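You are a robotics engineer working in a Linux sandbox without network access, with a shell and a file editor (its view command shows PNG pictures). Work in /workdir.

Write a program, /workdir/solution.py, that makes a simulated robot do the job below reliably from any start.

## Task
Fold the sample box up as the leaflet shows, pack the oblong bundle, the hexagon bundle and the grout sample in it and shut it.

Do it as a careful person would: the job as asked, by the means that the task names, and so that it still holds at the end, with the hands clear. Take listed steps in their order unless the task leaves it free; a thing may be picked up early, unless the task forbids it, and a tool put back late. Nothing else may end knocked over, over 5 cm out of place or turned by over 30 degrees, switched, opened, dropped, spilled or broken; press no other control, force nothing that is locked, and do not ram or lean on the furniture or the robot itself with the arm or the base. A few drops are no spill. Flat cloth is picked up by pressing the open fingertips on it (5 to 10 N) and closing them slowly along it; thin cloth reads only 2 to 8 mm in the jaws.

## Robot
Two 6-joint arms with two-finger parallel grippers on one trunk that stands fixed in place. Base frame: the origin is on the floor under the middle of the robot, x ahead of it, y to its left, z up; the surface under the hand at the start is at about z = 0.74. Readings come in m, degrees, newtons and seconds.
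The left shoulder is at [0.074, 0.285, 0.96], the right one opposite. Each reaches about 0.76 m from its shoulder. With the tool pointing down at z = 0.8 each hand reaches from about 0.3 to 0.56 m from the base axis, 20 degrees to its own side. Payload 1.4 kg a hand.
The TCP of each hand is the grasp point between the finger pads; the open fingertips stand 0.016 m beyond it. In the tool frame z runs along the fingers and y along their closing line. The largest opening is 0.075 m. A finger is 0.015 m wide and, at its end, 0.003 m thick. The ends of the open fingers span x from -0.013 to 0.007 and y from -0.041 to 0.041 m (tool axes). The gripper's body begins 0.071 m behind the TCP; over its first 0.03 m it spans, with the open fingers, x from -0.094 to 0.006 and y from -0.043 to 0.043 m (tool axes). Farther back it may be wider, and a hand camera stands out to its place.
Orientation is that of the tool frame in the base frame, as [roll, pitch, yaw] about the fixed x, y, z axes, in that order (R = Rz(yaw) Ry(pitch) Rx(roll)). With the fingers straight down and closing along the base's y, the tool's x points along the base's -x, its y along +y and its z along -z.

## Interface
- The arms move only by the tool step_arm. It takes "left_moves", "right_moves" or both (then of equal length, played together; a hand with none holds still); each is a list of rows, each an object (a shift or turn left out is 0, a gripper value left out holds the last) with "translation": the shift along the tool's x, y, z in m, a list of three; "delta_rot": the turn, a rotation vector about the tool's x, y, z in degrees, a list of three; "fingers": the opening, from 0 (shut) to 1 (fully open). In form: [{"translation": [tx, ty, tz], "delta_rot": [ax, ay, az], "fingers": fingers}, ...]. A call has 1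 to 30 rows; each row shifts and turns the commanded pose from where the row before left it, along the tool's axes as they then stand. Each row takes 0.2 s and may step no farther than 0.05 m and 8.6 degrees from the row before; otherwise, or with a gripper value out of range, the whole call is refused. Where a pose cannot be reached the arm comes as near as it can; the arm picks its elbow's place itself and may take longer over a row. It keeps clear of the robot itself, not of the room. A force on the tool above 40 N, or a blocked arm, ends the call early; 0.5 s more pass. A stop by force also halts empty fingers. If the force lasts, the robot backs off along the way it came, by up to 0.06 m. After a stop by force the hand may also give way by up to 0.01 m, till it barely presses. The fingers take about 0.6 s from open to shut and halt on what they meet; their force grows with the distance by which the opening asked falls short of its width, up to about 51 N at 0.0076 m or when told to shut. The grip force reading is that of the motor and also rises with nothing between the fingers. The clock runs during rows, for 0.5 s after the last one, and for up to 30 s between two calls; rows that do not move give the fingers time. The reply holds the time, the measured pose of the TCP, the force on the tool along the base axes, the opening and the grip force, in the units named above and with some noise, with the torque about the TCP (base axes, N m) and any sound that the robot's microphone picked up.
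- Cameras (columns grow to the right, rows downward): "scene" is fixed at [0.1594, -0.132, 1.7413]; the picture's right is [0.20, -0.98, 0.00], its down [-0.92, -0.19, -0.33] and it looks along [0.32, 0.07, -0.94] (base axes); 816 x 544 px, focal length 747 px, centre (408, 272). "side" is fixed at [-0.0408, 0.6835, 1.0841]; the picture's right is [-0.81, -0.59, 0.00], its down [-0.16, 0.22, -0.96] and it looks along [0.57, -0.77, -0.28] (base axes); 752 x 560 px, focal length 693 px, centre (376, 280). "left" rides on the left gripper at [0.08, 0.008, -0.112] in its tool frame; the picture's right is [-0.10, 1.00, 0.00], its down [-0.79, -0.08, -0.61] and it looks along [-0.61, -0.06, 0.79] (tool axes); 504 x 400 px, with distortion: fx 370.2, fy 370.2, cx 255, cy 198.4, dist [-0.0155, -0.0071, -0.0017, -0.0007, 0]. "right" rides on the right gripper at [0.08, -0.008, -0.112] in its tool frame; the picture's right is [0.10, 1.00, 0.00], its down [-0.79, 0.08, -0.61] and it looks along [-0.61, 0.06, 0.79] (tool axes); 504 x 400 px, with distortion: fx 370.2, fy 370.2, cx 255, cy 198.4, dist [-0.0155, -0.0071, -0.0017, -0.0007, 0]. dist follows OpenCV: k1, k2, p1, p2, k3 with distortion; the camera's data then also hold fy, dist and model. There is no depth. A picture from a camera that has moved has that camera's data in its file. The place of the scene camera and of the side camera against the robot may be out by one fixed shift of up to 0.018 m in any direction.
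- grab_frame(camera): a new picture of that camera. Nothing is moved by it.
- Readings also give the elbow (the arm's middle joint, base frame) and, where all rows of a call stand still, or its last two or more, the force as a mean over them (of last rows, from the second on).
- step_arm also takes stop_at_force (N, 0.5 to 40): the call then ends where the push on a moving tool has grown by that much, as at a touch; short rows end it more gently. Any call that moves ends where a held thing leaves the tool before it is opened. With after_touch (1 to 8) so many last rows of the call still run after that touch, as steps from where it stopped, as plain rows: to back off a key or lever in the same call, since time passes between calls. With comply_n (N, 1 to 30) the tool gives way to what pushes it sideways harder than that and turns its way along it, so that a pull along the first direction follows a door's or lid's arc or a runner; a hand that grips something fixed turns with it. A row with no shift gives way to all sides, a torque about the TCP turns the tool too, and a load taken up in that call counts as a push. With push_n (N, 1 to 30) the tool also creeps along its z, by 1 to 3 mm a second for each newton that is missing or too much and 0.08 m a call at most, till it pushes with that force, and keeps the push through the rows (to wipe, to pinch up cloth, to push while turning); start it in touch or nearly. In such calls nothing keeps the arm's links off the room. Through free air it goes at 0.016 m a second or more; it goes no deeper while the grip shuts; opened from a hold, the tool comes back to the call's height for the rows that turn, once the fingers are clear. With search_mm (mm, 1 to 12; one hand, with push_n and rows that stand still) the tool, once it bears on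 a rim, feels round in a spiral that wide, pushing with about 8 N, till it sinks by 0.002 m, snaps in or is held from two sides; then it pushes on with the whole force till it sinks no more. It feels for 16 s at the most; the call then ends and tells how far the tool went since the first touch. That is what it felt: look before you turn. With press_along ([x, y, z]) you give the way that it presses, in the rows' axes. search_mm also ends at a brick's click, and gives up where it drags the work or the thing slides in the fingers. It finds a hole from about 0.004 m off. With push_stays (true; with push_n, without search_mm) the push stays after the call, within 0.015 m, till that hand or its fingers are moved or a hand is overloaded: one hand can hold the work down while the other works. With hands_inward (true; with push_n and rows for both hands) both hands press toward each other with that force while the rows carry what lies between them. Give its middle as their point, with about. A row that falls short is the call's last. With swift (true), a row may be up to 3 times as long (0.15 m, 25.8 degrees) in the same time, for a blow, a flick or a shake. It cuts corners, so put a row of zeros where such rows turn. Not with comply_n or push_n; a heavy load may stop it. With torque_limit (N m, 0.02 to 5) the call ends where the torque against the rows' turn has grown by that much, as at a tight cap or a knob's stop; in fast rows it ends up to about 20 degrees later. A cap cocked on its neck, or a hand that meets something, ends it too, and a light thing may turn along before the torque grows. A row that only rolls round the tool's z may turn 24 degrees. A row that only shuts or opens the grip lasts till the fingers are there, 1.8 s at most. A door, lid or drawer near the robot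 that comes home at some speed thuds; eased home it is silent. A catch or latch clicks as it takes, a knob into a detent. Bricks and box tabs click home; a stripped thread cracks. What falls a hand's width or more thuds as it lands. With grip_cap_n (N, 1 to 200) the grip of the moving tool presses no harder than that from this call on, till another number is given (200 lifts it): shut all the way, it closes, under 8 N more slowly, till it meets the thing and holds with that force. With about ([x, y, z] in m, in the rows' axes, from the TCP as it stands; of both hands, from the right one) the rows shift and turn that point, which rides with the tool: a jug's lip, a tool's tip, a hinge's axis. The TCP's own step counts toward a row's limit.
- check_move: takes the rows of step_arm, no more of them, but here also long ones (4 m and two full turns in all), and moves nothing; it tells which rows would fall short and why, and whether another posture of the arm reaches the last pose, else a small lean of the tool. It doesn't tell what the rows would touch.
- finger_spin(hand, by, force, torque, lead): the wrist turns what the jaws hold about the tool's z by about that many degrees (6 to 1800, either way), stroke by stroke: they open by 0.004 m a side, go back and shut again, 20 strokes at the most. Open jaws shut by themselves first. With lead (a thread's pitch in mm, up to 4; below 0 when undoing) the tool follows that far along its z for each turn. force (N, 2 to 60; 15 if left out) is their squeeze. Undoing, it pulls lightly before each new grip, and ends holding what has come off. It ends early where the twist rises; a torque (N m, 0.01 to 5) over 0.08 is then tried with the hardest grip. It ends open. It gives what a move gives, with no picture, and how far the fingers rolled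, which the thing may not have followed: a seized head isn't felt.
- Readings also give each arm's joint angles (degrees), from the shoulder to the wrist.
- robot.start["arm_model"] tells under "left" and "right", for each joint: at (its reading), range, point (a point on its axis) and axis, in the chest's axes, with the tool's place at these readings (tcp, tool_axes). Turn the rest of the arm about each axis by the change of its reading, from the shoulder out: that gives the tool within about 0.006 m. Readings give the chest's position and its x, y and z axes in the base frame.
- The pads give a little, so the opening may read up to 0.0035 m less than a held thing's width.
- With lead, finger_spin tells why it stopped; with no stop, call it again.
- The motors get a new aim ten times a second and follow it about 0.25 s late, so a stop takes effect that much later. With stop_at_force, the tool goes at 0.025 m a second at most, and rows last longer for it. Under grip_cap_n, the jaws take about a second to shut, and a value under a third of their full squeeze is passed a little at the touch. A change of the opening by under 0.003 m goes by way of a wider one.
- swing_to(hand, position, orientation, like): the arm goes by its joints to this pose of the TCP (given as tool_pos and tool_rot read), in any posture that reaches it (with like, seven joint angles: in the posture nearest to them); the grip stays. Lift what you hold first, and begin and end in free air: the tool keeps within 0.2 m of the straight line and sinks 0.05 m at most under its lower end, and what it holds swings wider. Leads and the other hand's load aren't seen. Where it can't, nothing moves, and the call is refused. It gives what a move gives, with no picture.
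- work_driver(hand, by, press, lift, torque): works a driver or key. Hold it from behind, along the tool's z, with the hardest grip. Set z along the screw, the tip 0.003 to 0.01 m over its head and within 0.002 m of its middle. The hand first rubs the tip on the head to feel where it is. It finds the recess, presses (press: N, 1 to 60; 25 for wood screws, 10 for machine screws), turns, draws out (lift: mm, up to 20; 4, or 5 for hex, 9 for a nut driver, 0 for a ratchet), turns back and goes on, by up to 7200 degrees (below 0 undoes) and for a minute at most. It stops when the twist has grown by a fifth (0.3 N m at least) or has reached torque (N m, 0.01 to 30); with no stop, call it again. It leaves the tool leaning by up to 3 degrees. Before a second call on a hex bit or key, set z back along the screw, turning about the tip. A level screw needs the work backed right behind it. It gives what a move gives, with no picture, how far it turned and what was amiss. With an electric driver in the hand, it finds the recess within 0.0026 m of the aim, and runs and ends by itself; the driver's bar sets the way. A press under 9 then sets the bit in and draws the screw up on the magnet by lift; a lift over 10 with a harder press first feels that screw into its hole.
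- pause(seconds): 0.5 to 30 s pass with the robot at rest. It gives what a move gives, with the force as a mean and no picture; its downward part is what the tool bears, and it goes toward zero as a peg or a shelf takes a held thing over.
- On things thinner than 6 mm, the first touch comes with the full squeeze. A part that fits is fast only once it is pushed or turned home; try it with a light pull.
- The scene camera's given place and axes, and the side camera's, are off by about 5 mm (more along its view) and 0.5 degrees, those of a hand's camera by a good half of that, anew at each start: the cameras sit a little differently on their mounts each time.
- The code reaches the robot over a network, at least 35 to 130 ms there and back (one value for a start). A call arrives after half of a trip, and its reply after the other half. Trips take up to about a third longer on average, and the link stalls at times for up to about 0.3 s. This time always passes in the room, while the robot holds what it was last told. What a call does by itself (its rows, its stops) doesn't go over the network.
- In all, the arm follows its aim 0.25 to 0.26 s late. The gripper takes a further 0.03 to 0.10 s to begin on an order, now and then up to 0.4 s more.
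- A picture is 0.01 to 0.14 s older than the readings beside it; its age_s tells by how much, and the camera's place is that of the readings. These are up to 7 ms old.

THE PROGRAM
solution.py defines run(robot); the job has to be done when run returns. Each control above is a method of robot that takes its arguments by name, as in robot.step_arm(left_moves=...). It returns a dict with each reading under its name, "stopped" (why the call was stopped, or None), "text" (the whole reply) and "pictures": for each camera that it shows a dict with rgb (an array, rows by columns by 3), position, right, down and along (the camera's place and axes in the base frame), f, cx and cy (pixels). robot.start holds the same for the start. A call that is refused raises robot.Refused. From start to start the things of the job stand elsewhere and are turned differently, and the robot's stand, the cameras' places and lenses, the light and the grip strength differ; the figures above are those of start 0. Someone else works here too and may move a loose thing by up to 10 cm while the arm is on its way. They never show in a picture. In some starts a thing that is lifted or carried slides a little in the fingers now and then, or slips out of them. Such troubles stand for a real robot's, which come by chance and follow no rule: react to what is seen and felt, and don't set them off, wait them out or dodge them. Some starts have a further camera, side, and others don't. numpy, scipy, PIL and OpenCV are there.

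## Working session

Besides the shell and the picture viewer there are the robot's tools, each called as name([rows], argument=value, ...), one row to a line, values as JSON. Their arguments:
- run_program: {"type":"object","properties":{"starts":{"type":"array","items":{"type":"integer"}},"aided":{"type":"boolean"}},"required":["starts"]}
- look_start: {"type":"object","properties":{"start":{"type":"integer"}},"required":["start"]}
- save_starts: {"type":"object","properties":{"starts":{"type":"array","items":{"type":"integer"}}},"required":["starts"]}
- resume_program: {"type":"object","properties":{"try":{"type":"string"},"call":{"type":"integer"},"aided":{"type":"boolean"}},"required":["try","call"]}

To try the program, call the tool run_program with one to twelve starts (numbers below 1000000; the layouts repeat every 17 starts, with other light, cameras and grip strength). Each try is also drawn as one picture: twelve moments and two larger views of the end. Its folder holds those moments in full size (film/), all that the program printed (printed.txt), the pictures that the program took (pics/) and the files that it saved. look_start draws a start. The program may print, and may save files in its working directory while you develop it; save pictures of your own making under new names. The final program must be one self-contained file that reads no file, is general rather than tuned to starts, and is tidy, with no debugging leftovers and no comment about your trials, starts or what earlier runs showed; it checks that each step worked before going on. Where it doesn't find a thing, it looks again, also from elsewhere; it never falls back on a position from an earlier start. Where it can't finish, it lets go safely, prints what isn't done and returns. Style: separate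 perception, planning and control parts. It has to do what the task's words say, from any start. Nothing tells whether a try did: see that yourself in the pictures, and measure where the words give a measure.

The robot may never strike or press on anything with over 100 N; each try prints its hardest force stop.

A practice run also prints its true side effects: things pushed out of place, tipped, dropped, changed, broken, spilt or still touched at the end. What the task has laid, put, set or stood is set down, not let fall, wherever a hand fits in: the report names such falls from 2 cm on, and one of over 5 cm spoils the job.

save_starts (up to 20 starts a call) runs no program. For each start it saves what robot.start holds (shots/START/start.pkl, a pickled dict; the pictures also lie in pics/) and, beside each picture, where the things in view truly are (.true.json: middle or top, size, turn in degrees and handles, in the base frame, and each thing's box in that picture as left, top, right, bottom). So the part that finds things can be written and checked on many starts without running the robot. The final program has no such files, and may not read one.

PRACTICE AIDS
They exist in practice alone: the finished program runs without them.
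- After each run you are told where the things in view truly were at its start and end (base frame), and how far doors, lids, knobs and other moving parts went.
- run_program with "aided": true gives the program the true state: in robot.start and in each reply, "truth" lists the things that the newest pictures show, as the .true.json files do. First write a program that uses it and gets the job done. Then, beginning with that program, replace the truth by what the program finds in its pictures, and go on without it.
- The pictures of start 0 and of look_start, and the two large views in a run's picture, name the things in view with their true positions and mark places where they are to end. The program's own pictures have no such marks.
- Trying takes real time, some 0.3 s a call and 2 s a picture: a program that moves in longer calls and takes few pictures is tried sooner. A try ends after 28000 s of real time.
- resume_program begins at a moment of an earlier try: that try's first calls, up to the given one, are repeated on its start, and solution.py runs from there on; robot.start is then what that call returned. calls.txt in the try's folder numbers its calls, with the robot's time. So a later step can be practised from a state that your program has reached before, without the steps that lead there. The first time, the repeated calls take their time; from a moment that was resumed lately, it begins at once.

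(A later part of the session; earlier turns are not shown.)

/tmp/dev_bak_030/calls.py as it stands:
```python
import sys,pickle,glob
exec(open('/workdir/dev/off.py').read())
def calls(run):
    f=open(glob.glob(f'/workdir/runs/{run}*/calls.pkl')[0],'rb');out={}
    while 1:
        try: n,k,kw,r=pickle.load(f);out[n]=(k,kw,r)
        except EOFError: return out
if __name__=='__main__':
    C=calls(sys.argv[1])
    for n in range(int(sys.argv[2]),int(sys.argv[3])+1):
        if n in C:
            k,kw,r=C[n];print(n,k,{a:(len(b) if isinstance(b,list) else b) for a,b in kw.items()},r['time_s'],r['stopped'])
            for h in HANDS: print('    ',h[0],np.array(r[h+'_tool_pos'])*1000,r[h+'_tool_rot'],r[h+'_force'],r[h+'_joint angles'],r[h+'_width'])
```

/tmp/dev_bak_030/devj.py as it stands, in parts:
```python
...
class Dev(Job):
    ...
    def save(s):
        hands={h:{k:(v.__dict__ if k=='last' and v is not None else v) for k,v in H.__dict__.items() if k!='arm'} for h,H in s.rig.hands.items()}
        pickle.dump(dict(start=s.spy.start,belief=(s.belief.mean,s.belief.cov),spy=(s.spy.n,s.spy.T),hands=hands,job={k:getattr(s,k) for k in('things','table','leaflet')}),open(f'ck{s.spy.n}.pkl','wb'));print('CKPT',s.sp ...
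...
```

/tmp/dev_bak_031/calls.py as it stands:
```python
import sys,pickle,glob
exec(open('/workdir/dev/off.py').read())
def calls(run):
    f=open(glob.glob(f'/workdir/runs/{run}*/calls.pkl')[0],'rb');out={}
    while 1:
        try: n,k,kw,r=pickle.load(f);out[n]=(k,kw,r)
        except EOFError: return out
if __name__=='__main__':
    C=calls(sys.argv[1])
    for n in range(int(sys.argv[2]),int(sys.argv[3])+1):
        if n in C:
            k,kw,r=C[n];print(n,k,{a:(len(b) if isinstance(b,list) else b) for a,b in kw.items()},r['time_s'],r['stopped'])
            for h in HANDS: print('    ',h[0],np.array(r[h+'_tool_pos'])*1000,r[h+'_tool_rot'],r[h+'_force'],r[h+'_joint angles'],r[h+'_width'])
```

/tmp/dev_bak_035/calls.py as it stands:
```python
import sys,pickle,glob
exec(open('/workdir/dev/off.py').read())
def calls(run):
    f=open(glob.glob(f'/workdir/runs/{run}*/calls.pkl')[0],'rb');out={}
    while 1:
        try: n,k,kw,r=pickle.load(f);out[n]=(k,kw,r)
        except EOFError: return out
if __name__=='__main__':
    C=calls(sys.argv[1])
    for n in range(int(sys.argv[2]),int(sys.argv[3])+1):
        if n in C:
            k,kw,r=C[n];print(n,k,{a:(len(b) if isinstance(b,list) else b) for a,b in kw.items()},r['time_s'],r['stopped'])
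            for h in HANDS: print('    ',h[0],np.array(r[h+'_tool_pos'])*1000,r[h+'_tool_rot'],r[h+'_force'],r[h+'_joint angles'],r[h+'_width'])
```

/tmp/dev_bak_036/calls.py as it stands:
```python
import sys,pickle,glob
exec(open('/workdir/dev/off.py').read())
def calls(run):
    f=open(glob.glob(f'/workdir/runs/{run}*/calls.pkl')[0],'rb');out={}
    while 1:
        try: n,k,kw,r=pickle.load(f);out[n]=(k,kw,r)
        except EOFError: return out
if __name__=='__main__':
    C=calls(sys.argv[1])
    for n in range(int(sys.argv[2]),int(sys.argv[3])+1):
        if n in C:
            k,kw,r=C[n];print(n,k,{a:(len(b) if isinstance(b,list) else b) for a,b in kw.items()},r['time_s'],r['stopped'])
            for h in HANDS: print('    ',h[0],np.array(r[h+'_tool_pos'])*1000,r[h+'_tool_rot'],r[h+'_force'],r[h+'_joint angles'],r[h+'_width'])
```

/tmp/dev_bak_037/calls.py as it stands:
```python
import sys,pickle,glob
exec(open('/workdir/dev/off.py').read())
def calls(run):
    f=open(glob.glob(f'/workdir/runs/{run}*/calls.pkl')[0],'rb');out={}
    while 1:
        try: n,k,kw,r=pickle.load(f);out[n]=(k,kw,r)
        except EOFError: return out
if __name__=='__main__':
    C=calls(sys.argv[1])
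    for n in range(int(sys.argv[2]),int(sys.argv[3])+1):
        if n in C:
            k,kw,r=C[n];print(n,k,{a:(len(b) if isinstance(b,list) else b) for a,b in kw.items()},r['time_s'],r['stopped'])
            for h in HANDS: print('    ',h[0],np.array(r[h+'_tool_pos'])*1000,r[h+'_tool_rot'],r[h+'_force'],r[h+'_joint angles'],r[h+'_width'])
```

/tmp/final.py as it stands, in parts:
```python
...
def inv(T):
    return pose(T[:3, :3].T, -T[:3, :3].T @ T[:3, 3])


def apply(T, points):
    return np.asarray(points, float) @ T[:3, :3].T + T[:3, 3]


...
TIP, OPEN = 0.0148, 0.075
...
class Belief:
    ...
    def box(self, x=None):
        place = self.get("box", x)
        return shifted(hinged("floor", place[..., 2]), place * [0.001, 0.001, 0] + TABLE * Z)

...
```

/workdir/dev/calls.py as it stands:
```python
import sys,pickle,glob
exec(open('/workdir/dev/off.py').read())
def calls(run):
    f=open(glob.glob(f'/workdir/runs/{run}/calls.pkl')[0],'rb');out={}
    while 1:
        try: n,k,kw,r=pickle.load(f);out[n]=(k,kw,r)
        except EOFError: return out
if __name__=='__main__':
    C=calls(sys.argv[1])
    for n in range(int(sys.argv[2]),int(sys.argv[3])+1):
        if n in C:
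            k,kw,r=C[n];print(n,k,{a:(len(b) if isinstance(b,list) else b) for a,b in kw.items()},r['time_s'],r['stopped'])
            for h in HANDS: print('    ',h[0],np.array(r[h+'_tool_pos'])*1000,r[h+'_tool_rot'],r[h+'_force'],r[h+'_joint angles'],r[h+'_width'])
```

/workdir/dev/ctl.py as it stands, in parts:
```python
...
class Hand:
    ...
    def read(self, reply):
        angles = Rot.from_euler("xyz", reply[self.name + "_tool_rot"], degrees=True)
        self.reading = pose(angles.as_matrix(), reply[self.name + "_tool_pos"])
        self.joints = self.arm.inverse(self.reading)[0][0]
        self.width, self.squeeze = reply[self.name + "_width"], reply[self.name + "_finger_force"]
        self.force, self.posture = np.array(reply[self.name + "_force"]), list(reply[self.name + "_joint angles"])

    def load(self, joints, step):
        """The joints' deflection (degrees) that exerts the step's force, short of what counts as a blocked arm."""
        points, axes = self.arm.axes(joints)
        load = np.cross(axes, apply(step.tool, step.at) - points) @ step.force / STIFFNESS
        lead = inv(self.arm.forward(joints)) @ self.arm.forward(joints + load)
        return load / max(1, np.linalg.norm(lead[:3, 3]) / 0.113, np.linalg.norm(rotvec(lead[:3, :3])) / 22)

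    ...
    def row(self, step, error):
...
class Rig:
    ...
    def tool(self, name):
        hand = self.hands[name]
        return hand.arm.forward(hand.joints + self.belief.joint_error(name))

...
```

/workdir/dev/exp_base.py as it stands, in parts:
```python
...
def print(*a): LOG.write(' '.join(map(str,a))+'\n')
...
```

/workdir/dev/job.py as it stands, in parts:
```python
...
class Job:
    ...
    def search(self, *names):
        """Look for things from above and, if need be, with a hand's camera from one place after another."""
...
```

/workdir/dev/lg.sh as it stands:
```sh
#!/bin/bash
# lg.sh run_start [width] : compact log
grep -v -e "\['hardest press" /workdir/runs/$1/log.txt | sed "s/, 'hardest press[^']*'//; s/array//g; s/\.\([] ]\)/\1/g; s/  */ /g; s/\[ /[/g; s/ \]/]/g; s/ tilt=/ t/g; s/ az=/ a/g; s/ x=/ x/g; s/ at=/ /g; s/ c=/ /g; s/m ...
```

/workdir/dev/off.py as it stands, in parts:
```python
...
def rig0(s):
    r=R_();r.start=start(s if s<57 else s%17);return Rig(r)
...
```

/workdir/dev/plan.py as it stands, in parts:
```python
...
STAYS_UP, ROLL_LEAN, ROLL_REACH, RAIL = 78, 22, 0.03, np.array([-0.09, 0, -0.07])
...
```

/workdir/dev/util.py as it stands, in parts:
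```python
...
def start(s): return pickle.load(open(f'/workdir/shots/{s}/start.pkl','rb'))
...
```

```bash
cd /workdir; python3 - <<'E'
import glob,re,collections
C=collections.Counter();N=0;T=collections.Counter()
for f in sorted(glob.glob('runs/04[5689]_*/log.txt')+glob.glob('runs/050_*/log.txt')):
    L=open(f).read();N+=1;row=[]
    for w in ('near','far','front','far wing','near wing','flap','back','roll','tuck','lid lift','raise'):
        k=len(re.findall(r'^PLAN \d+ %s -?(?:inf|\d+\.\d\d) '%w,L,re.M))
        if k>1: row.append(f'{w}x{k}');C[w]+=1
    for m in re.findall(r'^((?:the|shutting|packing|moving|looking|lifting).*?: .*)$',L,re.M): T[re.sub(r'\d+','N',m)[:110]]+=1
    if row: print(f[5:-8],*row)
print(N,C)
for k,v in T.most_common(): print(v,k)
E
```

```text
045_start19 nearx2
045_start25 near wingx2
045_start26 near wingx2
045_start32 frontx3 rollx5
045_start56 rollx5
048_start116 near wingx2
048_start117 near wingx2
049_start121 raisex2
049_start122 nearx2 near wingx2
049_start124 raisex2
050_start129 nearx6
050_start132 near wingx2
050_start133 near wingx2
050_start135 near wingx2
050_start137 rollx5
42 Counter({'near wing': 8, 'near': 3, 'roll': 3, 'raise': 2, 'front': 1})
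5 the far side: a move was stopped: stopped in row N (left hand): the arm was blocked (hand on something outside
5 moving the samples aside: it is not where it was
5 the inner wall: no way to reach the front wall
4 packing the grout sample: it is not where it was
2 the near wing: a move was stopped: stopped in row N (right hand): the arm was blocked (hand on something outsi
2 moving the samples aside: no free way
2 the inner wall: a move was stopped: out of reach
2 the far side: its edge did not come up
2 packing the oblong bundle: it has been moved
1 packing the oblong bundle: it is not between the fingers
1 moving the samples aside: a move was stopped: out of reach
1 the far side: a move was stopped: stopped in row N (left hand): the arm was blocked; the commanded pose is now
1 the far front ear: a move was stopped: out of reach
1 the left arm's command is uncertain: it found no way there; nothing moved
1 the near wing: no way to reach the near wing
1 the near wing: a move was stopped: out of reach
1 looking at the box: no free way
1 the near wing: a move was stopped: stopped in row N (left hand): the arm was blocked (arm near the other arm);
1 the far side: a move was stopped: stopped in row N (right hand): the arm was blocked (hand on something outsid
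1 packing the hexagon bundle: it has been moved
1 moving the samples aside: a move was stopped: stopped in row N (right hand): the force on the tool passed its 
1 the inner wall: a move was stopped: stopped in row N (right hand): the held thing left the tool; the commanded
1 moving the samples aside: it has been moved
```

```bash
cd /workdir; dev/lg.sh 050_start137 170 | sed -n '/DONE the front wall 472/,$p'; grep -n "def roll_stations" -B22 -A62 dev/plan.py
```

```text
DONE the front wall 472 t=604 cpu=53
P 473 roll 0.78 r 0.40 -40.0 t22 a-87 x-180 | l 0.34 [-20 55 3] t0 a-180 x-150
478 L rls 61-0 69-1 117-1 box -3 0 0 
 >> 504 ['stopped in row 1 (right hand): the held thing left the tool']
 >> 505 ['stopped in row 2 (right hand): the held thing left the tool']
 >> 506 ['stopped in row 2 (right hand): the held thing left the tool']
 >> 513 ['stopped in row 1 (right hand): the held thing left the tool']
 516 tucked ffe=90 front=90 inner=137 top=19 0 l: w=0.0 [3 -0 2] r: w=23.8 [1 -2 3]
 519 closed ffe=90 front=91 inner=123 top=54 0 l: w=0.0 [3 -1 3] r: w=9.6 [1 -2 4]
 >> 520 ['stopped in row 1 (right hand): the held thing left the tool']
 >> 521 ['stopped in row 4 (right hand): the held thing left the tool']
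 >> 522 ['stopped in row 3 (right hand): the held thing left the tool']
 >> 523 ['stopped in row 4 (right hand): the held thing left the tool']
the inner wall: a move was stopped: stopped in row 4 (right hand): the held thing left the tool
530 L lrs 87-7 37-10 121-1 box -3 3 0 front=41/52 top=122/26 inner=-13/81 near=81/91 nfe=89/89 nbe=92/88 far=94/91 ffe=88/88 fbe=88/88
P 531 roll 2.41 r 1.17 -40.0 t22 a-87 x-180 | l 1.19 [0 55 3] t24 a90 x-125
536 L rls 49-0 46-1 128-1 * box -3 0 0 top=115/26 inner=-16/81 nfe=97/89~6 ffe=88/88~5
 563 tucked far=91 ffe=94 front=66 inner=111 nfe=89 top=9 0 l: w=0.0 [-0 -3 5] r: w=49.4 [14 0 -5]
 566 closed ffe=103 front=70 inner=111 nfe=89 top=9 0 l: w=0.0 [-0 -5 5] r: w=49.4 [15 -6 -7]
 568 borne 0 l: w=0.0 [-1 -5 5] r: w=49.2 [18 -5 -15]
 571 squeezed ffe=102 front=71 inner=110 nfe=89 top=10 0 l: w=0.0 [-1 -5 5] r: w=49.2 [18 -5 -15]
 574 squeezed ffe=102 front=71 inner=110 nfe=89 top=10 0 l: w=0.0 [-1 -5 5] r: w=49.2 [17 -6 -17]
 575 borne 0 l: w=0.0 [-1 -5 5] r: w=49.2 [20 -4 -12]
 578 squeezed ffe=102 front=71 inner=110 nfe=89 top=10 0 l: w=0.0 [-1 -5 5] r: w=49.2 [20 -4 -12]
 581 squeezed ffe=102 front=71 inner=110 nfe=89 top=10 0 l: w=0.0 [-1 -5 5] r: w=49.2 [17 -5 -17]
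 582 borne 0 l: w=0.0 [-1 -5 5] r: w=49.2 [20 -4 -14]
 585 squeezed ffe=102 front=71 inner=110 nfe=89 top=10 0 l: w=0.0 [-1 -5 5] r: w=49.2 [20 -4 -14]
 588 squeezed ffe=102 front=71 inner=110 nfe=89 top=10 0 l: w=0.0 [-1 -5 5] r: w=49.2 [17 -5 -17]
 589 borne 0 l: w=0.0 [-1 -5 5] r: w=49.2 [22 -3 -10]
 592 squeezed ffe=101 front=71 inner=110 nfe=89 top=10 0 l: w=0.0 [-1 -5 5] r: w=49.2 [22 -3 -10]
 595 squeezed ffe=101 front=71 inner=110 nfe=89 top=10 0 l: w=0.0 [-1 -5 5] r: w=49.2 [16 -5 -17]
 596 borne 0 l: w=0.0 [-1 -5 5] r: w=49.2 [20 -4 -13]
 599 squeezed ffe=101 front=71 inner=110 nfe=89 top=10 0 l: w=0.0 [-1 -5 5] r: w=49.2 [20 -4 -13]
 602 squeezed ffe=101 front=71 inner=110 nfe=89 top=10 0 l: w=0.0 [-1 -5 5] r: w=49.2 [17 -5 -17]
 603 borne 0 l: w=0.0 [-1 -5 5] r: w=49.2 [22 -3 -10]
 606 squeezed ffe=101 front=71 inner=110 nfe=89 top=10 0 l: w=0.0 [-1 -5 5] r: w=49.2 [22 -3 -10]
 609 squeezed ffe=101 front=71 inner=110 nfe=89 top=10 0 l: w=0.0 [-1 -5 5] r: w=49.2 [17 -5 -17]
617 L lrs 133-0 54-2 122-1 box -3 0 0 front=49/52 top=34/16 inner=70/81 nfe=96/89 ffe=87/89
P 618 roll 2.08 r 0.55 -40.0 t22 a-87 x-180 | l 0.51 [-20 55 3] t0 a-180 x-150
623 L rls 73-0 68-1 112-2 box -3 0 0 top=33/16 inner=69/81 nfe=96/89 ffe=94/89~6
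 >> 644 ['stopped in row 1 (right hand): the held thing left the tool']
 654 tucked ffe=90 front=90 inner=125 nfe=90 0 l: w=0.0 [1 0 3] r: w=23.5 [-1 1 4]
 >> 655 ['stopped in row 4 (right hand): the held thing left the tool']
 658 closed ffe=90 front=91 inner=123 nfe=90 top=56 0 l: w=0.0 [2 -1 2] r: w=8.6 [-1 3 4]
 660 borne 0 l: w=0.0 [1 0 2] r: w=11.2 [-2 3 -4]
 663 squeezed ffe=90 front=90 inner=113 nfe=90 top=67 0 l: w=0.0 [1 0 3] r: w=8.5 [-2 4 -4]
 664 borne 0 l: w=0.0 [1 0 2] r: w=12.1 [2 2 -3]
 667 squeezed ffe=90 front=90 inner=110 nfe=90 top=70 0 l: w=0.0 [1 0 2] r: w=8.3 [2 3 -4]
 668 borne 0 l: w=0.0 [1 0 2] r: w=11.4 [2 2 -5]
 671 squeezed ffe=90 front=90 inner=110 nfe=90 top=70 0 l: w=0.0 [1 0 2] r: w=8.5 [2 3 -5]
 672 borne 0 l: w=0.0 [1 0 2] r: w=11.0 [4 3 -2]
 675 squeezed ffe=90 front=90 inner=110 nfe=90 top=70 0 l: w=0.0 [1 0 2] r: w=8.8 [4 4 -2]
 676 borne 0 l: w=0.0 [0 0 2] r: w=10.9 [2 2 -6]
 679 squeezed ffe=90 front=90 inner=110 nfe=90 top=70 0 l: w=0.0 [1 0 2] r: w=8.6 [3 3 -6]
 680 borne 0 l: w=0.0 [-0 -1 3] r: w=10.6 [4 3 -2]
 683 squeezed ffe=90 front=90 inner=110 nfe=90 top=70 0 l: w=0.0 [-0 -0 3] r: w=8.3 [4 4 -2]
691 L lrs 131-0 70-2 143-0 box -4 1 0 front=50/52 top=49/39 inner=70/81 nfe=103/89 ffe=107/88
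P 692 roll 1.56 r 0.51 -40.0 t22 a-87 x-180 | l 0.14 [-20 40 3] t12 a180 x-149
697 L rls 85-1 103-0 112-3 box -4 1 0 top=49/39 inner=71/81 nfe=103/89 ffe=107/88
 >> 705 ['right OOR: row 1 (row 1: the arm would meet the other arm; short by 0.006 m and 0.0 degrees)']
the inner wall: a move was stopped: out of reach
713 L lrs 121-1 46-2 150-0 * box -4 0 -1 front=51/52 top=46/39 inner=72/81 near=91/92 nfe=110/89 nbe=85/87 far=92/92 ffe=108/88 fbe=87/88
P 714 roll 2.08 r 0.74 -40.0 t22 a-87 x-180 | l 0.39 [-20 40 3] t12 a150 x-149
719 L rls 86-3 99-0 113-2 box -4 0 -1 top=47/39 inner=74/81 nfe=110/89 ffe=106/88
 >> 741 ['stopped in row 1 (right hand): FORCE at 40 N']
 755 tucked ffe=90 front=89 inner=118 nfe=90 top=41 0 l: w=0.1 [4 3 1] r: w=26.0 [1 -0 9]
 >> 756 ['stopped in row 5 (right hand): the held thing left the tool']
 759 closed ffe=90 front=90 inner=123 nfe=90 top=54 0 l: w=0.1 [6 -2 3] r: w=11.6 [-2 4 8]
 >> 761 ['stopped in row 6 (right hand): the held thing left the tool']
 762 borne 0 l: w=0.1 [4 -2 3] r: w=10.9 [1 3 -6]
 765 squeezed ffe=90 front=90 inner=111 nfe=90 top=69 0 l: w=0.1 [4 -2 3] r: w=8.5 [1 5 -6]
 766 borne 0 l: w=0.1 [4 -2 3] r: w=12.6 [6 4 -4]
 769 squeezed ffe=90 front=90 inner=110 nfe=90 top=70 0 l: w=0.1 [4 -2 3] r: w=8.5 [6 6 -4]
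 770 borne 0 l: w=0.1 [4 -2 3] r: w=11.0 [7 4 -5]
 773 squeezed ffe=90 front=90 inner=110 nfe=90 top=70 0 l: w=0.1 [4 -2 3] r: w=8.4 [7 5 -5]
 774 borne 0 l: w=0.1 [4 -3 3] r: w=11.3 [8 4 -5]
 777 squeezed ffe=90 front=90 inner=110 nfe=90 top=70 0 l: w=0.1 [4 -3 3] r: w=8.5 [8 4 -5]
 778 borne 0 l: w=0.1 [4 -3 3] r: w=10.7 [8 4 -6]
 781 squeezed ffe=90 front=90 inner=110 nfe=90 top=70 0 l: w=0.1 [4 -3 3] r: w=8.7 [7 4 -7]
 782 borne 0 l: w=0.1 [4 -3 3] r: w=11.4 [8 3 -6]
 785 squeezed ffe=90 front=90 inner=110 nfe=90 top=70 0 l: w=0.1 [4 -3 3] r: w=8.7 [9 4 -6]
794 L lrs 132-0 51-1 145-1 box -5 1 -1 front=51/52 top=45/38 inner=72/81 nfe=110/89 ffe=106/88
DONE the inner wall 794 t=911 cpu=80
Gave up on the inner wall Not done: folding the front wall, folding the lid, packing, shutting the box.
561-        worker.commands, worker.balls = worker.keys[3:], worker.balls[len(worker.balls) // 2:]
562-    wall, lowered = Fold("back", "back", (0, LID_V), (0, 1), (-0.03, 0, 0.03)), scene.but(angles={**scene.angles, **LOWERED})
563-    axes, place = np.repeat(HOLDS, len(wall.places), 0), np.tile(wall.places, len(HOLDS))
564-    against = tool_poses(axes, wall.on_face(axes, lowered.angles, place, 0.016))
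565-    apart = shifted(against, 0.014 * Y)
566-    checks = [(0, None, ()), (0, None, ()), (0, None, ("back", "lid", "near back ear", "far back ear", "near wing", "far wing"))]
567-    stops = options(lowered, np.stack([raised(apart, 0.05), apart, against], 1), checks, (tilt_of(axes) / 60) ** 2, place, count=60)
568-    return best_pair(scene, workers, stops, lambda worker, holder: 25 * abs(holder.made_of - worker.made_of[1]))
569-
570-
571-def shutting_cost(scene):
572-    return plan_raise(scene)[0] + plan_tuck(scene.but(angles={**scene.angles, **RAISED}))[0]
573-
574-
575-LATCHED = {"front": 89.5, "top": 89, "inner": 90}
576-STAYS_UP, ROLL_LEAN, ROLL_REACH, RAIL = 78, 22, 0.03, np.array([-0.09, 0, -0.07])
577-PRESSING = ((65, 14, 12), (80, 18, 13), (90, 22, 14), (90, 45, 15), (90, 68, 17))
578-# The creases' angles, the hand's lean, the slack of its outer finger, and how far the inner one has slid on.
579-TUCKING = (((89, 85, 20), 22, 0.014, 0), ((89, 85, 36), 22, 0.006, 0.15), ((89, 84, 50), 20, 0.001, 0.37),
580-           ((90, 83, 62), 14, 0, 0.63), ((90, 82, 74), 8, 0, 0.85), ((90, 81, 88), 2, 0, 1), ((90, 80, 98), 0, 0, 1))
581-
582-
583:def roll_stations(level, place, start):
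584-    """Stations (poses, opening, force, creases): the leading fingertip presses the inner wall over the ears, close to
585-    its crease so that the top strip bends first, then slides down it while the other finger backs the front wall.
586-    A wall that is already rolled and stays up is only straddled."""
587-    fold, first, tucking = FOLDS["front"], [start[name] for name in CHAIN], []
588-    curled, upright = start["inner"] > 45, level @ turn(Y, -20)
589-    for angles, lean, slack, slid in TUCKING:
590-        state, reach = {**start, **dict(zip(CHAIN, angles))}, ROLL_REACH + slid * (0.038 - ROLL_REACH)
591-        frames, closing, slope = panel_frames(state), turn(X, lean) @ Y, np.radians(sum(angles) - 180)
592-        tips = apply(frames["inner"], [0, INNER_V - reach, 0] + np.outer(place, X))
593-        from_knee, normal = tips[0] - apply(frames["front"], [0, TOP_V, 0]), frames["front"][:3, 2]
594-        width = max(from_knee @ closing, from_knee @ normal / (closing @ normal)) + slack * (not curled)
595-        force = np.array([0, 2.5 - 2 * slid, -0.22 / reach * (np.cos(slope) + 0.5 * np.sin(slope))])
596-        axes = upright @ turn(Y, 14 * slid)
597-        tucking.append((straddling(axes, fold.outward, tips, -lean, width), width, force, state))
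598-    if start["front"] > STAYS_UP:
599-        return [(tucking[-1][0], JAWS, NONE, tucking[-1][3])]
600-    leaning, width, leading = turn(X, ROLL_LEAN) @ upright, OPEN if curled else tucking[0][1], []
601-    aside = np.sign(leaning[:, 1:2, 1]) * leaning[:, :, 1] * width / 2
602-    if curled:
603-        for share in np.linspace(0, 1, 5):
604-            state = {**start, "front": start["front"] + share * (90 - start["front"])}
605-            frame = panel_frames(state)["front"]
606-            tips = apply(frame, [0, TOP_V + 0.012, 0] + np.outer(place, X))
607-            tips[:, 1] = np.minimum(tips[:, 1], apply(frame, [0, TOP_V, 0])[1] + 0.002)
608-            leading.append((tool_poses(leaning, tips + aside), width, 4.5 * share * Y, state))
609-        over = straddling(upright, fold.outward, tips + 0.05 * turn(X, 38) @ Y, -38, 0.05)
610-        return leading + [(over, 0.05, 4.5 * Y, state)] + [station for station in tucking if sum(station[3][name] for name in CHAIN) > 100 + sum(first[1:])]
611-    for angles in (first, *(angles for angles in PRESSING if sum(angles) > sum(first) + 6)):
612-        state = {**start, **dict(zip(CHAIN, angles))}
613-        force = (fold.normal(state) - 0.2 * Z + 0.15 * Y) * np.clip((sum(angles) - sum(first)) / 12, 0, 0.2 / (ROLL_REACH + 0.007))
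614-        force *= np.clip((sum(angles) - 60) / 85, 0.45, 1)
615-        tips = fold.on_face(leaning, state, place, INNER_V - INNER_END - ROLL_REACH)
616-        leading.append((tool_poses(leaning, tips - aside), width, force, state))
617-    return leading + tucking
618-
619-
620-def bearing(level, place):
621-    """Hands that straddle the rolled wall with their body's rail on its ridge."""
622-    rail = np.outer(place + level[:, 0] @ (RAIL - TIP * Z), X) + [0, -EAR_V, WALL + CARD]
623-    return tool_poses(level, rail, RAIL)
624-
625-
626-def plan_roll(scene):
627-    """A worker that rolls the front wall and ends up bearing on its ridge, and a holder."""
628-    fold = FOLDS["front"]
629-    stances = [(s, pitch, s * place) for s in (-1, 1) for pitch in (21, 24, 27) for place in (0.03, 0.04, 0.046)]
630-    level = np.array([aim(-Z, s * X) @ turn(Y, pitch) for s, pitch, _ in stances])
631-    place = np.array([place for *_, place in stances])
632-    stations = roll_stations(level, place, scene.angles)
633-    picks = [(0, (0, -0.034, 0.045)), (0, (0, -0.014, 0)), (2, NONE), (4, NONE), (6, NONE), (-4, 0.005 * Z)]
634-    picks = (picks if len(stations) > 1 else [(0, HOVER * Z)]) + [(-1, 0.015 * Z), (-1, 0.04 * Z)]
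635-    stations = [stations[min(i, len(stations) - 1)] for i, _ in picks]
636-    keys = np.stack([tools for tools, *_ in stations], 1)
637-    keys[:, -1] = bearing(level, place)
638-    keys[:, :, :3, 3] += [shift for _, shift in picks]
639-    touched = [*fold.family, "near front ear", "far front ear"]
640-    checks = [(stations[0][1], None, ())] + [(width, state, touched) for _, width, _, state in stations[1:]]
641-    cost = (tilt_of(level) / 60) ** 2 + np.interp(np.abs(place), (0.03, 0.04, 0.046), (2.5, 0, 0.6))
642-    cost += shortfall(scene.on_table(apply(scene.box, np.outer(place, X) - EAR_V * Y)), 0.015, 0.04)
643-    workers = options(scene, keys, checks, cost, list(zip(level, place)), presses=[(-1, ROLL_PRESS)])
644-    spots = grid((-0.045, -0.02, 0, 0.02, 0.045), (0.02, 0.04, 0.055))
645-    held = holders(scene, spots, [stations[1][3], stations[len(stations) // 2][3]], workers)
```

```bash
cd /workdir; cat > dev/rollstat.py <<'E'
import glob,re,sys
for f in sorted(sum((glob.glob(f'runs/{p}_*/log.txt') for p in sys.argv[1:]),[])):
    L=open(f).read();m=re.search(r'PLAN \d+ roll.*?(?=PLAN \d+ roll|DONE the inner)',L,re.S)
    if not m: continue
    s=m[0];row=[re.search(r'roll \S+ (\w).*?at=(\S+) tilt=(\d+)',s)]
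    row=[' '.join(row[0].groups())] if row[0] else ['-']
    for l in s.split('\n'):
        k=re.search(r'CHECK \d+ (\w+)',l)
        if k:
            g=lambda n:(re.search(n+r'=(-?\d+)',l) or [0,'?'])[1]
            w=re.findall(r'w=([\d.]+)',l);c=re.search(r' (\d) [lr]:',l)
            row.append(f"{k[1][:2]} {g('top')}/{g('inner')} w{max(map(float,w)):.0f}{'!'*int(c[1])}" if k[1]!='borne' else 'b'+'!'*int(c[1]))
    pre=re.findall(r'front=\d+/(\d+).*?top=-?\d+/(-?\d+) inner=-?\d+/(-?\d+)',L[:m.start()])
    print(f[5:-8],pre[-1:] and '/'.join(pre[-1]),'|',' '.join(row[:9]),'L%d'%s.count('left the tool'))
E
python3 dev/rollstat.py 04[345689] 050
```

```text
045_start19 32/6/23 | r -40.0 22 tu 25/126 w26 cl 53/122 w12 b sq 68/112 w8 b!! L0
045_start21 31/4/25 | r -40.0 22 tu 13/137 w25 cl 46/126 w12 b sq 70/110 w9 b!! L1
045_start24 32/5/23 | r -40.0 22 tu 25/127 w26 cl 51/124 w12 b sq 71/109 w8 b!! L1
045_start25 32/4/26 | r -40.0 22 tu 14/137 w25 cl 42/129 w13 b sq 57/122 w8 b sq 70/110 w9 b!! L0
045_start26 32/7/22 | r -40.0 22 tu 39/115 w26 cl 54/122 w11 b sq 67/113 w9 b!! L1
045_start32 32/5/32 | r -40.0 22 tu 20/133 w26 cl 49/125 w12 b sq 58/121 w8 b sq 71/109 w8 b!! L1
045_start33 35/5/25 | r -40.0 22 tu 15/135 w26 cl 45/127 w12 b sq 58/121 w8 b sq 78/103 w8 b!! L1
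045_start35 32/3/28 | r -40.0 22 tu 12/138 w27 cl 42/128 w14 b sq 57/122 w8 b sq 70/110 w9 b!! L0
045_start51 31/3/30 | r -40.0 22 tu 14/135 w27 cl 45/127 w13 b sq 62/118 w9 b!! L1
045_start54 31/5/26 | r -40.0 22 tu 18/132 w26 cl 48/125 w12 b sq 59/121 w8 b sq 71/109 w8 b!! L3
045_start56 30/4/25 | r -15.0 22 tu 28/126 w28 cl 53/123 w11 b sq 57/122 w8 b sq 57/122 w9 b sq 57/122 w8 L2
048_start110 34/11/13 | r -40.0 22 tu 97/52 w27 cl 96/64 w19 b sq 77/103 w9 b!! L1
048_start114 33/5/28 | r -40.0 22 tu 14/134 w28 cl 48/126 w12 b sq 58/122 w8 b!! L1
048_start115 30/8/23 | r -40.0 22 tu 25/131 w25 cl 50/124 w12 b!! L2
048_start116 31/4/27 | r -40.0 22 tu 15/137 w25 cl 43/127 w14 b sq 58/122 w8 b!! L0
048_start117 31/5/23 | r -40.0 22 tu 28/127 w25 cl 56/121 w11 b!! L2
048_start118 34/8/18 | r -40.0 22 tu 96/54 w25 cl 94/66 w19 b sq 72/108 w9 b!! L0
048_start127 34/8/16 | r -40.0 22 tu 97/56 w25 cl 96/64 w20 b sq 70/108 w10 sq 70/110 w9 b sq 74/106 w9 b!! L1
048_start144 32/6/22 | r -40.0 22 tu 16/130 w28 cl 46/126 w12 b!! L1
049_start119 31/4/26 | r -40.0 22 tu 14/137 w26 cl 47/126 w13 b sq 59/121 w9 b sq 71/110 w8 b!! L1
049_start120 32/4/24 | r -40.0 22 tu 14/138 w26 cl 46/126 w12 b sq 57/122 w8 b sq 72/108 w9 b!! L0
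049_start121 28/3/32 | r -40.0 22 tu 25/127 w26 cl 52/123 w12 b sq 66/114 w8 b!! L0
049_start122 32/4/25 | r -40.0 22 tu 15/138 w25 cl 48/126 w12 b sq 58/122 w8 b sq 69/111 w9 b!! L2
049_start123 32/4/27 | r -40.0 22 tu 17/134 w25 cl 46/126 w12 b sq 70/110 w8 b!! L2
049_start124 30/4/31 | r -46.0 22 tu 20/130 w26 cl 48/125 w12 b sq 60/120 w8 b!! L1
049_start125 32/3/23 | r -40.0 22 tu 13/138 w24 cl 47/126 w12 b!! L2
049_start126 32/4/22 | r -40.0 22 tu 24/127 w25 cl 52/122 w11 b sq 61/119 w9 b!! L1
050_start128 33/5/18 | r -40.0 22 tu 96/57 w28 cl 95/65 w20 b sq 70/110 w9 sq 70/110 w9 b sq 72/109 w8 b!! L0
050_start130 32/7/18 | r -40.0 22 tu 97/58 w29 cl 95/65 w20 b!! L1
050_start131 31/7/18 | r -40.0 22 tu 82/73 w24 cl 72/101 w13 b!! L2
050_start132 30/6/22 | r -40.0 22 tu 18/133 w28 cl 50/125 w12 b sq 57/122 w8 b sq 70/110 w8 b!! L1
050_start133 31/3/27 | r -40.0 22 tu 13/138 w24 cl 47/126 w12 b sq 57/122 w8 b sq 73/107 w9 b!! L0
050_start134 30/5/26 | r -40.0 22 tu 15/138 w28 cl 50/124 w12 b sq 59/121 w8 b!! L1
050_start135 32/4/24 | r -40.0 22 tu 14/133 w28 cl 45/126 w13 b sq 70/111 w9 b!! L2
050_start136 32/6/24 | r -40.0 22 tu 22/132 w25 cl 48/125 w12 b sq 62/118 w8 b!! L1
050_start137 31/4/22 | r -40.0 22 tu 19/137 w24 cl 54/123 w10 L9
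050_start138 33/6/25 | r -40.0 22 tu 25/130 w24 cl 50/124 w12 b sq 82/99 w9!! L1
050_start140 30/4/26 | r -40.0 22 tu 18/128 w28 cl 50/123 w12 b sq 70/110 w9 b!! L5
```

```bash
cd /workdir; cat dev/ctl.py
```

```text
# ----------------------------------------------------------------------------- control

FRICTION_LAG = np.array([0.3, 0.8, 0.6, 0.6, 0.5, 0.5])


def as_row(change, fingers):
    return {"translation": change[:3, 3].tolist(), "delta_rot": rotvec(change[:3, :3]).tolist(), "fingers": fingers}


class Step:
    """A true pose for the tool, the force it is to exert there (at a point given in tool axes) and its opening."""

    def __init__(self, tool, force=(0, 0, 0), at=(0, 0, TIP), fingers=None):
        self.tool, self.force, self.at, self.fingers = tool, np.array(force, float), np.array(at, float), fingers

    def rows_to(self, other, speed):
        way = np.linalg.norm(other.tool[:3, 3] - self.tool[:3, 3])
        angle = np.linalg.norm(rotvec(self.tool[:3, :3].T @ other.tool[:3, :3]))
        way = max(way, 0 if None in (self.fingers, other.fingers) else abs(self.fingers - other.fingers) * OPEN / 2)
        return max(way / (0.2 * speed), angle / min(8.0, 2.5 + 40 * speed), np.linalg.norm(other.force - self.force) / 5, 1)

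    def toward(self, other, share):
        mix = lambda a, b: a + (b - a) * share
        fingers = other.fingers if None in (self.fingers, other.fingers) else mix(self.fingers, other.fingers)
        return Step(blend(self.tool, other.tool, share), mix(self.force, other.force), mix(self.at, other.at), fingers)


class Hand:
    """One arm: turns true poses into commands, making up for its joints' offsets, friction and softness."""

    def __init__(self, name, arm, reading):
        self.name, self.arm = name, arm
        self.read(reading)
        self.command, self.aimed, self.way = self.reading, self.joints, np.zeros(6)
        self.lag = np.array([-FRICTION_LAG, FRICTION_LAG])
        self.trim = np.zeros(6)
        self.last, self.asked = None, 1.0

    def read(self, reply):
        angles = Rot.from_euler("xyz", reply[self.name + "_tool_rot"], degrees=True)
        self.reading = pose(angles.as_matrix(), reply[self.name + "_tool_pos"])
        self.joints = self.arm.inverse(self.reading)[0][0]
        self.width, self.squeeze = reply[self.name + "_width"], reply[self.name + "_finger_force"]
        self.force, self.posture = np.array(reply[self.name + "_force"]), list(reply[self.name + "_joint angles"])

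    def load(self, joints, step):
        """The joints' deflection (degrees) that exerts the step's force, short of what counts as a blocked arm."""
        points, axes = self.arm.axes(joints)
        load = np.cross(axes, apply(step.tool, step.at) - points) @ step.force / STIFFNESS
        lead = inv(self.arm.forward(joints)) @ self.arm.forward(joints + load)
        return load / max(1, np.linalg.norm(lead[:3, 3]) / 0.113, np.linalg.norm(rotvec(lead[:3, :3])) / 22)

    def force_for(self, shift):
        """The force that would bend the arm so far at the last step's point."""
        points, axes = self.arm.axes(self.joints)
        levers = np.cross(axes, apply(self.last.tool, self.last.at) - points)
        return np.linalg.solve(levers.T / np.degrees(STIFFNESS) @ levers + 0.0003 * np.eye(3), shift)

    def row(self, step, error):
        true = self.arm.inverse(step.tool)[0][0]
        joints = true - error
        change = joints - self.aimed
        self.way = np.clip(self.way + change / 0.15, -1, 1)
        self.trim *= np.exp(-np.abs(change) / 3)
        self.aimed, self.last = joints, step
        lead = self.lag[0] + (self.lag[1] - self.lag[0]) * (self.way + 1) / 2
        limits = self.arm.range
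        goal = np.clip(joints + lead + self.trim + self.load(true, step), limits[:, 0] + 0.3, limits[:, 1] - 0.3)
        return self.arm.forward(goal)


class Rig:
    """The robot with what it believes: moves both arms along true poses and takes pictures."""

    def __init__(self, robot):
        self.robot, start = robot, robot.start
        chest = pose(np.array(start["chest axes"]).T, start["chest position"])
        self.hands = {h: Hand(h, Arm(start["arm_model"][h], chest), start) for h in HANDS}
        self.casts = dict.fromkeys(("scene", *HANDS), (-1, None))
        mounts = {h: inv(self.hands[h].reading) @ View(h, start["pictures"][h]).given for h in HANDS}
        self.belief = Belief({h: self.hands[h].arm for h in HANDS}, mounts)
        self.clicks, self.bumps, self.unsure = 0, 0, set()

    def tool(self, name):
        hand = self.hands[name]
        return hand.arm.forward(hand.joints + self.belief.joint_error(name))

    def view(self, camera, picture=None):
        if picture is None:
            reply = self.robot.grab_frame(camera=camera)
            self.listen(reply)
            picture = reply["pictures"][camera]
        if self.casts[camera][0] < 12000:
            self.casts[camera] = max(self.casts[camera], View(camera, picture).cast(), key=lambda cast: cast[0])
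        view = View(camera, picture, cast=self.casts[camera][1])
        if camera in HANDS:
            view.joints = self.hands[camera].arm.inverse(view.given @ inv(self.belief.mounts[camera]))[0][0]
        return view

    def _fill(self, ways, speed):
        """Steps at the rows' pace, blended between the given ones; a shorter way waits at its end."""
        before = {name: self.hands[name].last or Step(self.tool(name)) for name in ways}
        steps = {name: [] for name in ways}
        for k in range(max(map(len, ways.values()))):
            after = {name: way[min(k, len(way) - 1)] for name, way in ways.items()}
            count = int(np.ceil(max(before[name].rows_to(after[name], speed) for name in ways) - 1e-6))
            for name in ways:
                steps[name] += [before[name].toward(after[name], (i + 1) / count) for i in range(count)]
            before = after
        return steps

    def move(self, speed=0.15, options=None, **ways):
        """Move one hand or both through their steps. Tells why the move was stopped, if it was."""
        steps = self._fill({name: [s if isinstance(s, Step) else Step(s) for s in (way if isinstance(way, list) else [way])]
                            for name, way in ways.items()}, speed)
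        goals, before = {}, {name: self.hands[name].joints for name in steps}
        for name, way in steps.items():
            hand, error = self.hands[name], self.belief.joint_error(name)
            goals[name] = [(hand.row(step, error), step.fingers) for step in way]
        stop = self._send(goals, options or {})
        for name in steps:
            self.belief.arm_moved(name, float(np.exp(-np.abs(self.hands[name].joints - before[name]).max() / 40)))
        return stop

    def _send(self, goals, options):
        rows = {name: [] for name in goals}
        for goal in zip(*goals.values()):
            deltas = [inv(self.hands[name].command) @ T for name, (T, _) in zip(goals, goal)]
            parts = int(max(max(np.linalg.norm(D[:3, 3]) / 0.049, np.linalg.norm(rotvec(D[:3, :3])) / 8.5) for D in deltas)) + 1
            for name, (T, fingers) in zip(goals, goal):
                hand = self.hands[name]
                origin = hand.command
                if fingers is not None and (abs(fingers - hand.asked) * OPEN > 0.0031 or fingers in (0, 1)):
                    hand.asked = float(0 if fingers < 0.042 else 1 if fingers > 0.958 else fingers)
                for i in range(parts):
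                    target = blend(origin, T, (i + 1) / parts)
                    D, hand.command = inv(hand.command) @ target, target
                    rows[name].append(as_row(D, hand.asked))
        for first in range(0, len(next(iter(rows.values()))), 30):
            stop = self.heed(self.robot.step_arm(**{n + "_moves": r[first:first + 30] for n, r in rows.items()}, **options), goals)
            if stop:
                return stop
        return None

    def heed(self, reply, moved=()):
        """Take in the reply to a call that moved these hands. Tells why it was cut short, if it was."""
        self.note(reply)
        stop = reply["stopped"] or ("out of reach" if "out of reach" in reply["text"] else None)
        if stop:
            self.bumps += not reply["stopped"]
            self.regain(set(HANDS) - set(moved if "is now the measured one" in reply["text"] else ()))
        return stop

    def objects_to(self, ways, lead=0):
        """Whether the robot would cut these ways short to keep clear of itself; with lead, so many rows get it there first."""
        rows = {}
        for name, way in ways.items():
            hand, picks = self.hands[name], np.unique(np.linspace(0, len(way) - 1, 28 - lead).astype(int))
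            joints = hand.arm.inverse(np.array(way)[picks])[0] - self.belief.joint_error(name)
            poses = [hand.command] + [hand.arm.forward(q) for q in (*np.linspace(hand.aimed, joints[0], lead + 1)[1:], *joints)]
            rows[name + "_moves"] = [as_row(inv(A) @ B, hand.asked) for A, B in zip(poses, poses[1:])]
        try:
            short = re.findall(r"fall short: row ([\d, ]+)", self.robot.check_move(**rows)["text"])
        except self.robot.Refused:
            return not lead
        return any(int(row) > lead for row in re.findall(r"\d+", " ".join(short)))

    def wait(self, seconds):
        self.heed(self.robot.pause(seconds=seconds))

    def listen(self, reply):
        self.clicks += sum(line.count("click") for line in reply["text"].splitlines() if line.startswith("heard"))

    def note(self, reply):
        self.listen(reply)
        for hand in self.hands.values():
            hand.read(reply)

    def regain(self, unsure):
        """Make the measured poses the commanded ones; for the hands that aren't unsure, the robot has done so already."""
        self.unsure = set(unsure)
        for hand in self.hands.values():
            hand.command = hand.reading
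        for name, hand in self.hands.items():
            if name in self.unsure:
                angles = Rot.from_matrix(hand.command[:3, :3]).as_euler("xyz", degrees=True).tolist()
                try:
                    self.note(self.robot.swing_to(hand=name, position=hand.command[:3, 3].tolist(), orientation=angles, like=hand.posture))
                    self.unsure.discard(name)
                except self.robot.Refused as refusal:
                    print("the %s arm's command is uncertain: %s" % (name, refusal))
            hand.aimed, hand.way, hand.trim, hand.last = hand.joints, np.zeros(6), np.zeros(6), Step(self.tool(name))

    def learn_friction(self, name):
        """After a free move: what each joint still lacks tells its friction in the direction it came from."""
        hand = self.hands[name]
        lack = np.clip(hand.aimed - hand.joints + hand.trim, -0.6, 0.6)
        hand.lag += 0.3 * lack * np.array([hand.way < -0.99, hand.way > 0.99])
        hand.trim -= 0.3 * lack * (np.abs(hand.way) > 0.99)

    def miss(self, name, point=(0, 0, TIP)):
        return apply(self.hands[name].last.tool, point) - apply(self.tool(name), point)

    def settle(self, *names, within=0.0015, tries=3):
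        """Nudge the joints that rest off their aim until the fingertips are where they were sent."""
        for _ in range(tries):
            goals = {}
            for name in names:
                if np.linalg.norm(self.miss(name)) > within:
                    hand, error = self.hands[name], self.belief.joint_error(name)
                    hand.row(hand.last, error)
                    lack = hand.aimed - hand.joints
                    lack = np.clip(lack, -1, 1) * (np.abs(lack) > 0.08)
                    same = np.sign(lack) * hand.way > 0.5
                    hand.trim += np.where(same, lack, 0.3 * lack)
                    hand.way = np.where(same | (lack == 0), hand.way, np.clip(hand.way + 1.4 * np.sign(lack), -1, 1))
                    goals[name] = [(hand.row(hand.last, error), None)]
            if not goals:
                return
            self._send(goals, {})
```

```bash
cd /workdir; cat > dev/bear.py <<'E'
import sys,gzip,glob,pickle,re
exec(open('/workdir/dev/calls.py').read().split("if __name__")[0])
rig=rig0(0);B=rig.belief
for f in sorted(sum((glob.glob(f'/workdir/runs/{p}/log.txt') for p in sys.argv[1:]),[])):
    run=f.split('/')[-2];C=calls(run);L=open(f).read();fs=sorted(glob.glob(f'/workdir/runs/{run}/w*.pkl.gz'));last=None;row=[]
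    for m in re.finditer(r'CHECK (\d+) borne +(\d)',L):
        n=int(m[1]);g=[g for g in fs if int(g[-11:-7])<n][-1]
        if g!=last: B.mean=pickle.load(gzip.open(g))['after'][0];last=g
        H=rig.hands['right'];H.read(C[n][2]);T=inv(B.box())@rig.tool('right')
        I=lambda v:','.join('%.0f'%x for x in v)
        row.append(f"rail {I(1000*apply(T,RAIL))} tip {I(1000*apply(T,[0,0,TIP]))} F {I(B.box()[:3,:3].T@H.force)}{'!'*int(m[2])}")
    print(run,' | '.join(row) if len(row)<4 else '\n   '+'\n   '.join(row))
E
python3 dev/bear.py '050_*' '049_*'
```

```text
049_start119 rail 75,-77,63 tip -40,-79,16 F 4,1,26 | rail 73,-79,57 tip -42,-80,11 F 3,0,29 | rail 73,-79,55 tip -42,-81,8 F -0,-0,28!!
049_start120 rail 72,-79,61 tip -44,-77,17 F -0,-1,23 | rail 71,-79,57 tip -44,-78,13 F -4,-2,27 | rail 71,-79,56 tip -45,-79,12 F -2,-0,26!!
049_start121 rail 76,-77,66 tip -39,-77,20 F -2,0,25 | rail 75,-78,59 tip -41,-78,15 F -1,1,27!!
049_start122 rail 78,-76,62 tip -35,-80,11 F -1,-1,24 | rail 75,-78,55 tip -39,-81,8 F -3,-3,28 | rail 75,-77,55 tip -39,-80,8 F -1,-1,27!!
049_start123 rail 71,-76,60 tip -44,-77,15 F 2,-1,24 | rail 69,-76,54 tip -46,-78,8 F -1,-1,28!!
049_start124 rail 65,-79,63 tip -50,-79,19 F -2,-0,22 | rail 65,-79,59 tip -51,-80,16 F -4,-0,27!!
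049_start125 rail 72,-80,56 tip -42,-80,11 F -4,-2,26!!
049_start126 rail 76,-76,60 tip -38,-75,14 F -2,-0,22 | rail 75,-77,55 tip -40,-76,10 F -1,1,25!!
050_start128 rail 76,-80,59 tip -41,-74,19 F 6,-1,21 | rail 75,-84,63 tip -42,-79,23 F 1,1,1 | rail 74,-86,61 tip -43,-81,21 F 0,-1,2!!
050_start129 
050_start130 rail 77,-76,56 tip -37,-76,8 F -2,-2,22!!
050_start131 rail 74,-78,58 tip -40,-76,12 F -2,-2,24!!
050_start132 rail 74,-77,59 tip -40,-76,13 F -0,1,21 | rail 73,-77,56 tip -42,-76,10 F -3,-1,27 | rail 73,-76,54 tip -42,-76,9 F -3,-0,26!!
050_start133 rail 74,-79,61 tip -42,-76,18 F 1,-0,20 | rail 73,-80,58 tip -43,-78,15 F 1,-0,27 | rail 73,-79,56 tip -43,-78,13 F -1,-1,26!!
050_start134 rail 76,-78,63 tip -38,-76,16 F -2,-1,23 | rail 74,-78,58 tip -40,-77,12 F 1,1,27!!
050_start135 rail 72,-78,57 tip -44,-78,12 F 1,1,23 | rail 71,-79,53 tip -44,-79,9 F 0,1,26!!
050_start136 rail 76,-78,65 tip -39,-79,17 F 1,-1,21 | rail 75,-78,61 tip -39,-80,14 F -0,-0,27!!
050_start137 
   rail 60,-81,58 tip -58,-75,23 F -5,1,25
   rail 59,-82,54 tip -60,-76,21 F -5,-1,30
   rail 59,-81,56 tip -60,-76,22 F 1,1,29
   rail 57,-82,52 tip -62,-77,19 F 0,1,30
   rail 58,-82,55 tip -60,-76,21 F 1,1,29
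   rail 57,-82,52 tip -62,-77,19 F 2,3,30
   rail 75,-82,61 tip -39,-83,14 F -1,-1,24
   rail 73,-83,57 tip -42,-82,13 F -2,-3,27
   rail 73,-84,58 tip -43,-83,14 F -1,-2,28
   rail 72,-85,54 tip -44,-84,11 F -0,-2,30
   rail 73,-84,58 tip -43,-82,15 F 1,-0,27
   rail 71,-85,54 tip -45,-84,12 F -1,-1,28
   rail 74,-82,62 tip -41,-84,16 F -3,-1,25
   rail 71,-85,56 tip -46,-85,14 F -4,-1,29
   rail 70,-85,56 tip -46,-84,15 F -1,-1,28
   rail 69,-85,55 tip -47,-84,15 F -1,-1,31
   rail 70,-86,56 tip -47,-84,16 F -2,-2,29
   rail 69,-86,56 tip -48,-84,16 F 1,-1,32
050_start138 rail 72,-75,62 tip -43,-76,15 F -1,-0,22
050_start140 rail 71,-80,59 tip -44,-79,15 F 1,1,25 | rail 71,-80,55 tip -45,-80,11 F -0,1,28!!
```

```bash
cd /workdir; cat dev/mont.py; python3 - <<'E'
import re
for run in ('050_start137','050_start133'):
    L=open(f'/workdir/runs/{run}/log.txt').read()
    print(run,re.findall(r'CHECK (\d+) squeezed',L))
E
ls runs/050_start137/pics | tail -4; grep -n "grab_frame" runs/050_start137/calls.txt | sed -n '1,3p'; wc -l runs/050_start137/calls.txt; ls runs/050_start137/film
```

```text
import sys,glob
from PIL import Image,ImageDraw
# mont.py run cols width name...
run=glob.glob('/workdir/runs/'+(sys.argv[1] if '_' in sys.argv[1] else '%03d_*'%int(sys.argv[1])))[0];cols=int(sys.argv[2]);w=int(sys.argv[3])
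fs=[]
for n in sys.argv[4:]: fs+=sorted(glob.glob(f'{run}/pics/{n}*.png')+glob.glob(f'{run}/{n}*.png')+glob.glob(f'{run}/{n}*.jpg'))
h=int(w*.78);M=Image.new('RGB',(cols*w,-(-len(fs)//cols)*h))
for i,f in enumerate(fs):
    im=Image.open(f).convert('RGB');k=min(w/im.width,h/im.height);im=im.resize((int(im.width*k),int(im.height*k)),Image.LANCZOS);ImageDraw.Draw(im).text((3,3),f.split('/')[-1],fill=(255,255,0));M.paste(im,(i%cols*w,i//cols*h))
M.save('/tmp/m.png')
050_start137 ['571', '574', '578', '581', '585', '588', '592', '595', '599', '602', '606', '609', '663', '667', '671', '675', '679', '683', '765', '769', '773', '777', '781', '785']
050_start133 ['455', '459']
828_right.json
828_right.png
829_scene.json
829_scene.png
1:1 0.9 s grab_frame
2:2 1.6 s grab_frame
5:5 6.9 s grab_frame
795 runs/050_start137/calls.txt
00_0s.png
01_71s.png
02_166s.png
03_266s.png
04_343s.png
05_435s.png
06_534s.png
07_578s.png
08_661s.png
09_741s.png
10_831s.png
11_914s.png
```

```bash
cd /workdir; ls runs/050_start137/pics/*.png | sed 's/.*\///' | tail -78 | tr '\n' ' '; echo; ls runs/050_start133/pics/*.png | sed 's/.*\///' | awk -F_ '$1>470 && $1<530' | tr '\n' ' '
```

```text
598_right.png 602_left.png 603_right.png 605_left.png 606_right.png 609_left.png 610_right.png 613_left.png 614_right.png 617_left.png 618_right.png 620_left.png 621_right.png 624_left.png 625_right.png 627_left.png 628_right.png 631_left.png 632_right.png 634_left.png 635_right.png 638_left.png 639_right.png 641_left.png 642_right.png 648_left.png 649_right.png 650_scene.png 654_right.png 655_left.png 656_scene.png 686_left.png 687_right.png 690_left.png 691_right.png 696_left.png 697_right.png 700_left.png 701_right.png 704_left.png 705_right.png 708_left.png 709_right.png 712_left.png 713_right.png 716_left.png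 717_right.png 723_left.png 724_right.png 725_scene.png 729_right.png 730_left.png 731_scene.png 745_left.png 746_right.png 747_scene.png 751_right.png 752_left.png 753_scene.png 788_left.png 789_right.png 792_left.png 793_right.png 799_left.png 800_right.png 803_left.png 804_right.png 807_left.png 808_right.png 811_left.png 812_right.png 815_left.png 816_right.png 819_left.png 820_right.png 827_left.png 828_right.png 829_scene.png 
477_left.png 478_right.png 480_left.png 481_right.png 486_left.png 487_right.png 490_left.png 491_right.png 498_left.png 499_right.png 500_scene.png 503_right.png 504_left.png 505_scene.png 510_left.png 511_right.png 512_scene.png 515_right.png 516_left.png 517_scene.png 519_left.png 520_scene.png 529_left.png 
```

```bash
cd /workdir; python3 dev/mont.py 050_start137 3 640 712_left 713_right 819_left 820_right 827_left 828_right; cp /tmp/m.png /tmp/m1.png;  python3 dev/mont.py 050_start133 3 640 490_left 491_right 498_left; python3 -c "
from PIL import Image
a,b=Image.open('/tmp/m1.png'),Image.open('/tmp/m.png');M=Image.new('RGB',(a.width,a.height+b.height));M.paste(a,(0,0));M.paste(b,(0,a.height));M.save('/tmp/m.png')"
```

```text
(no output)
```

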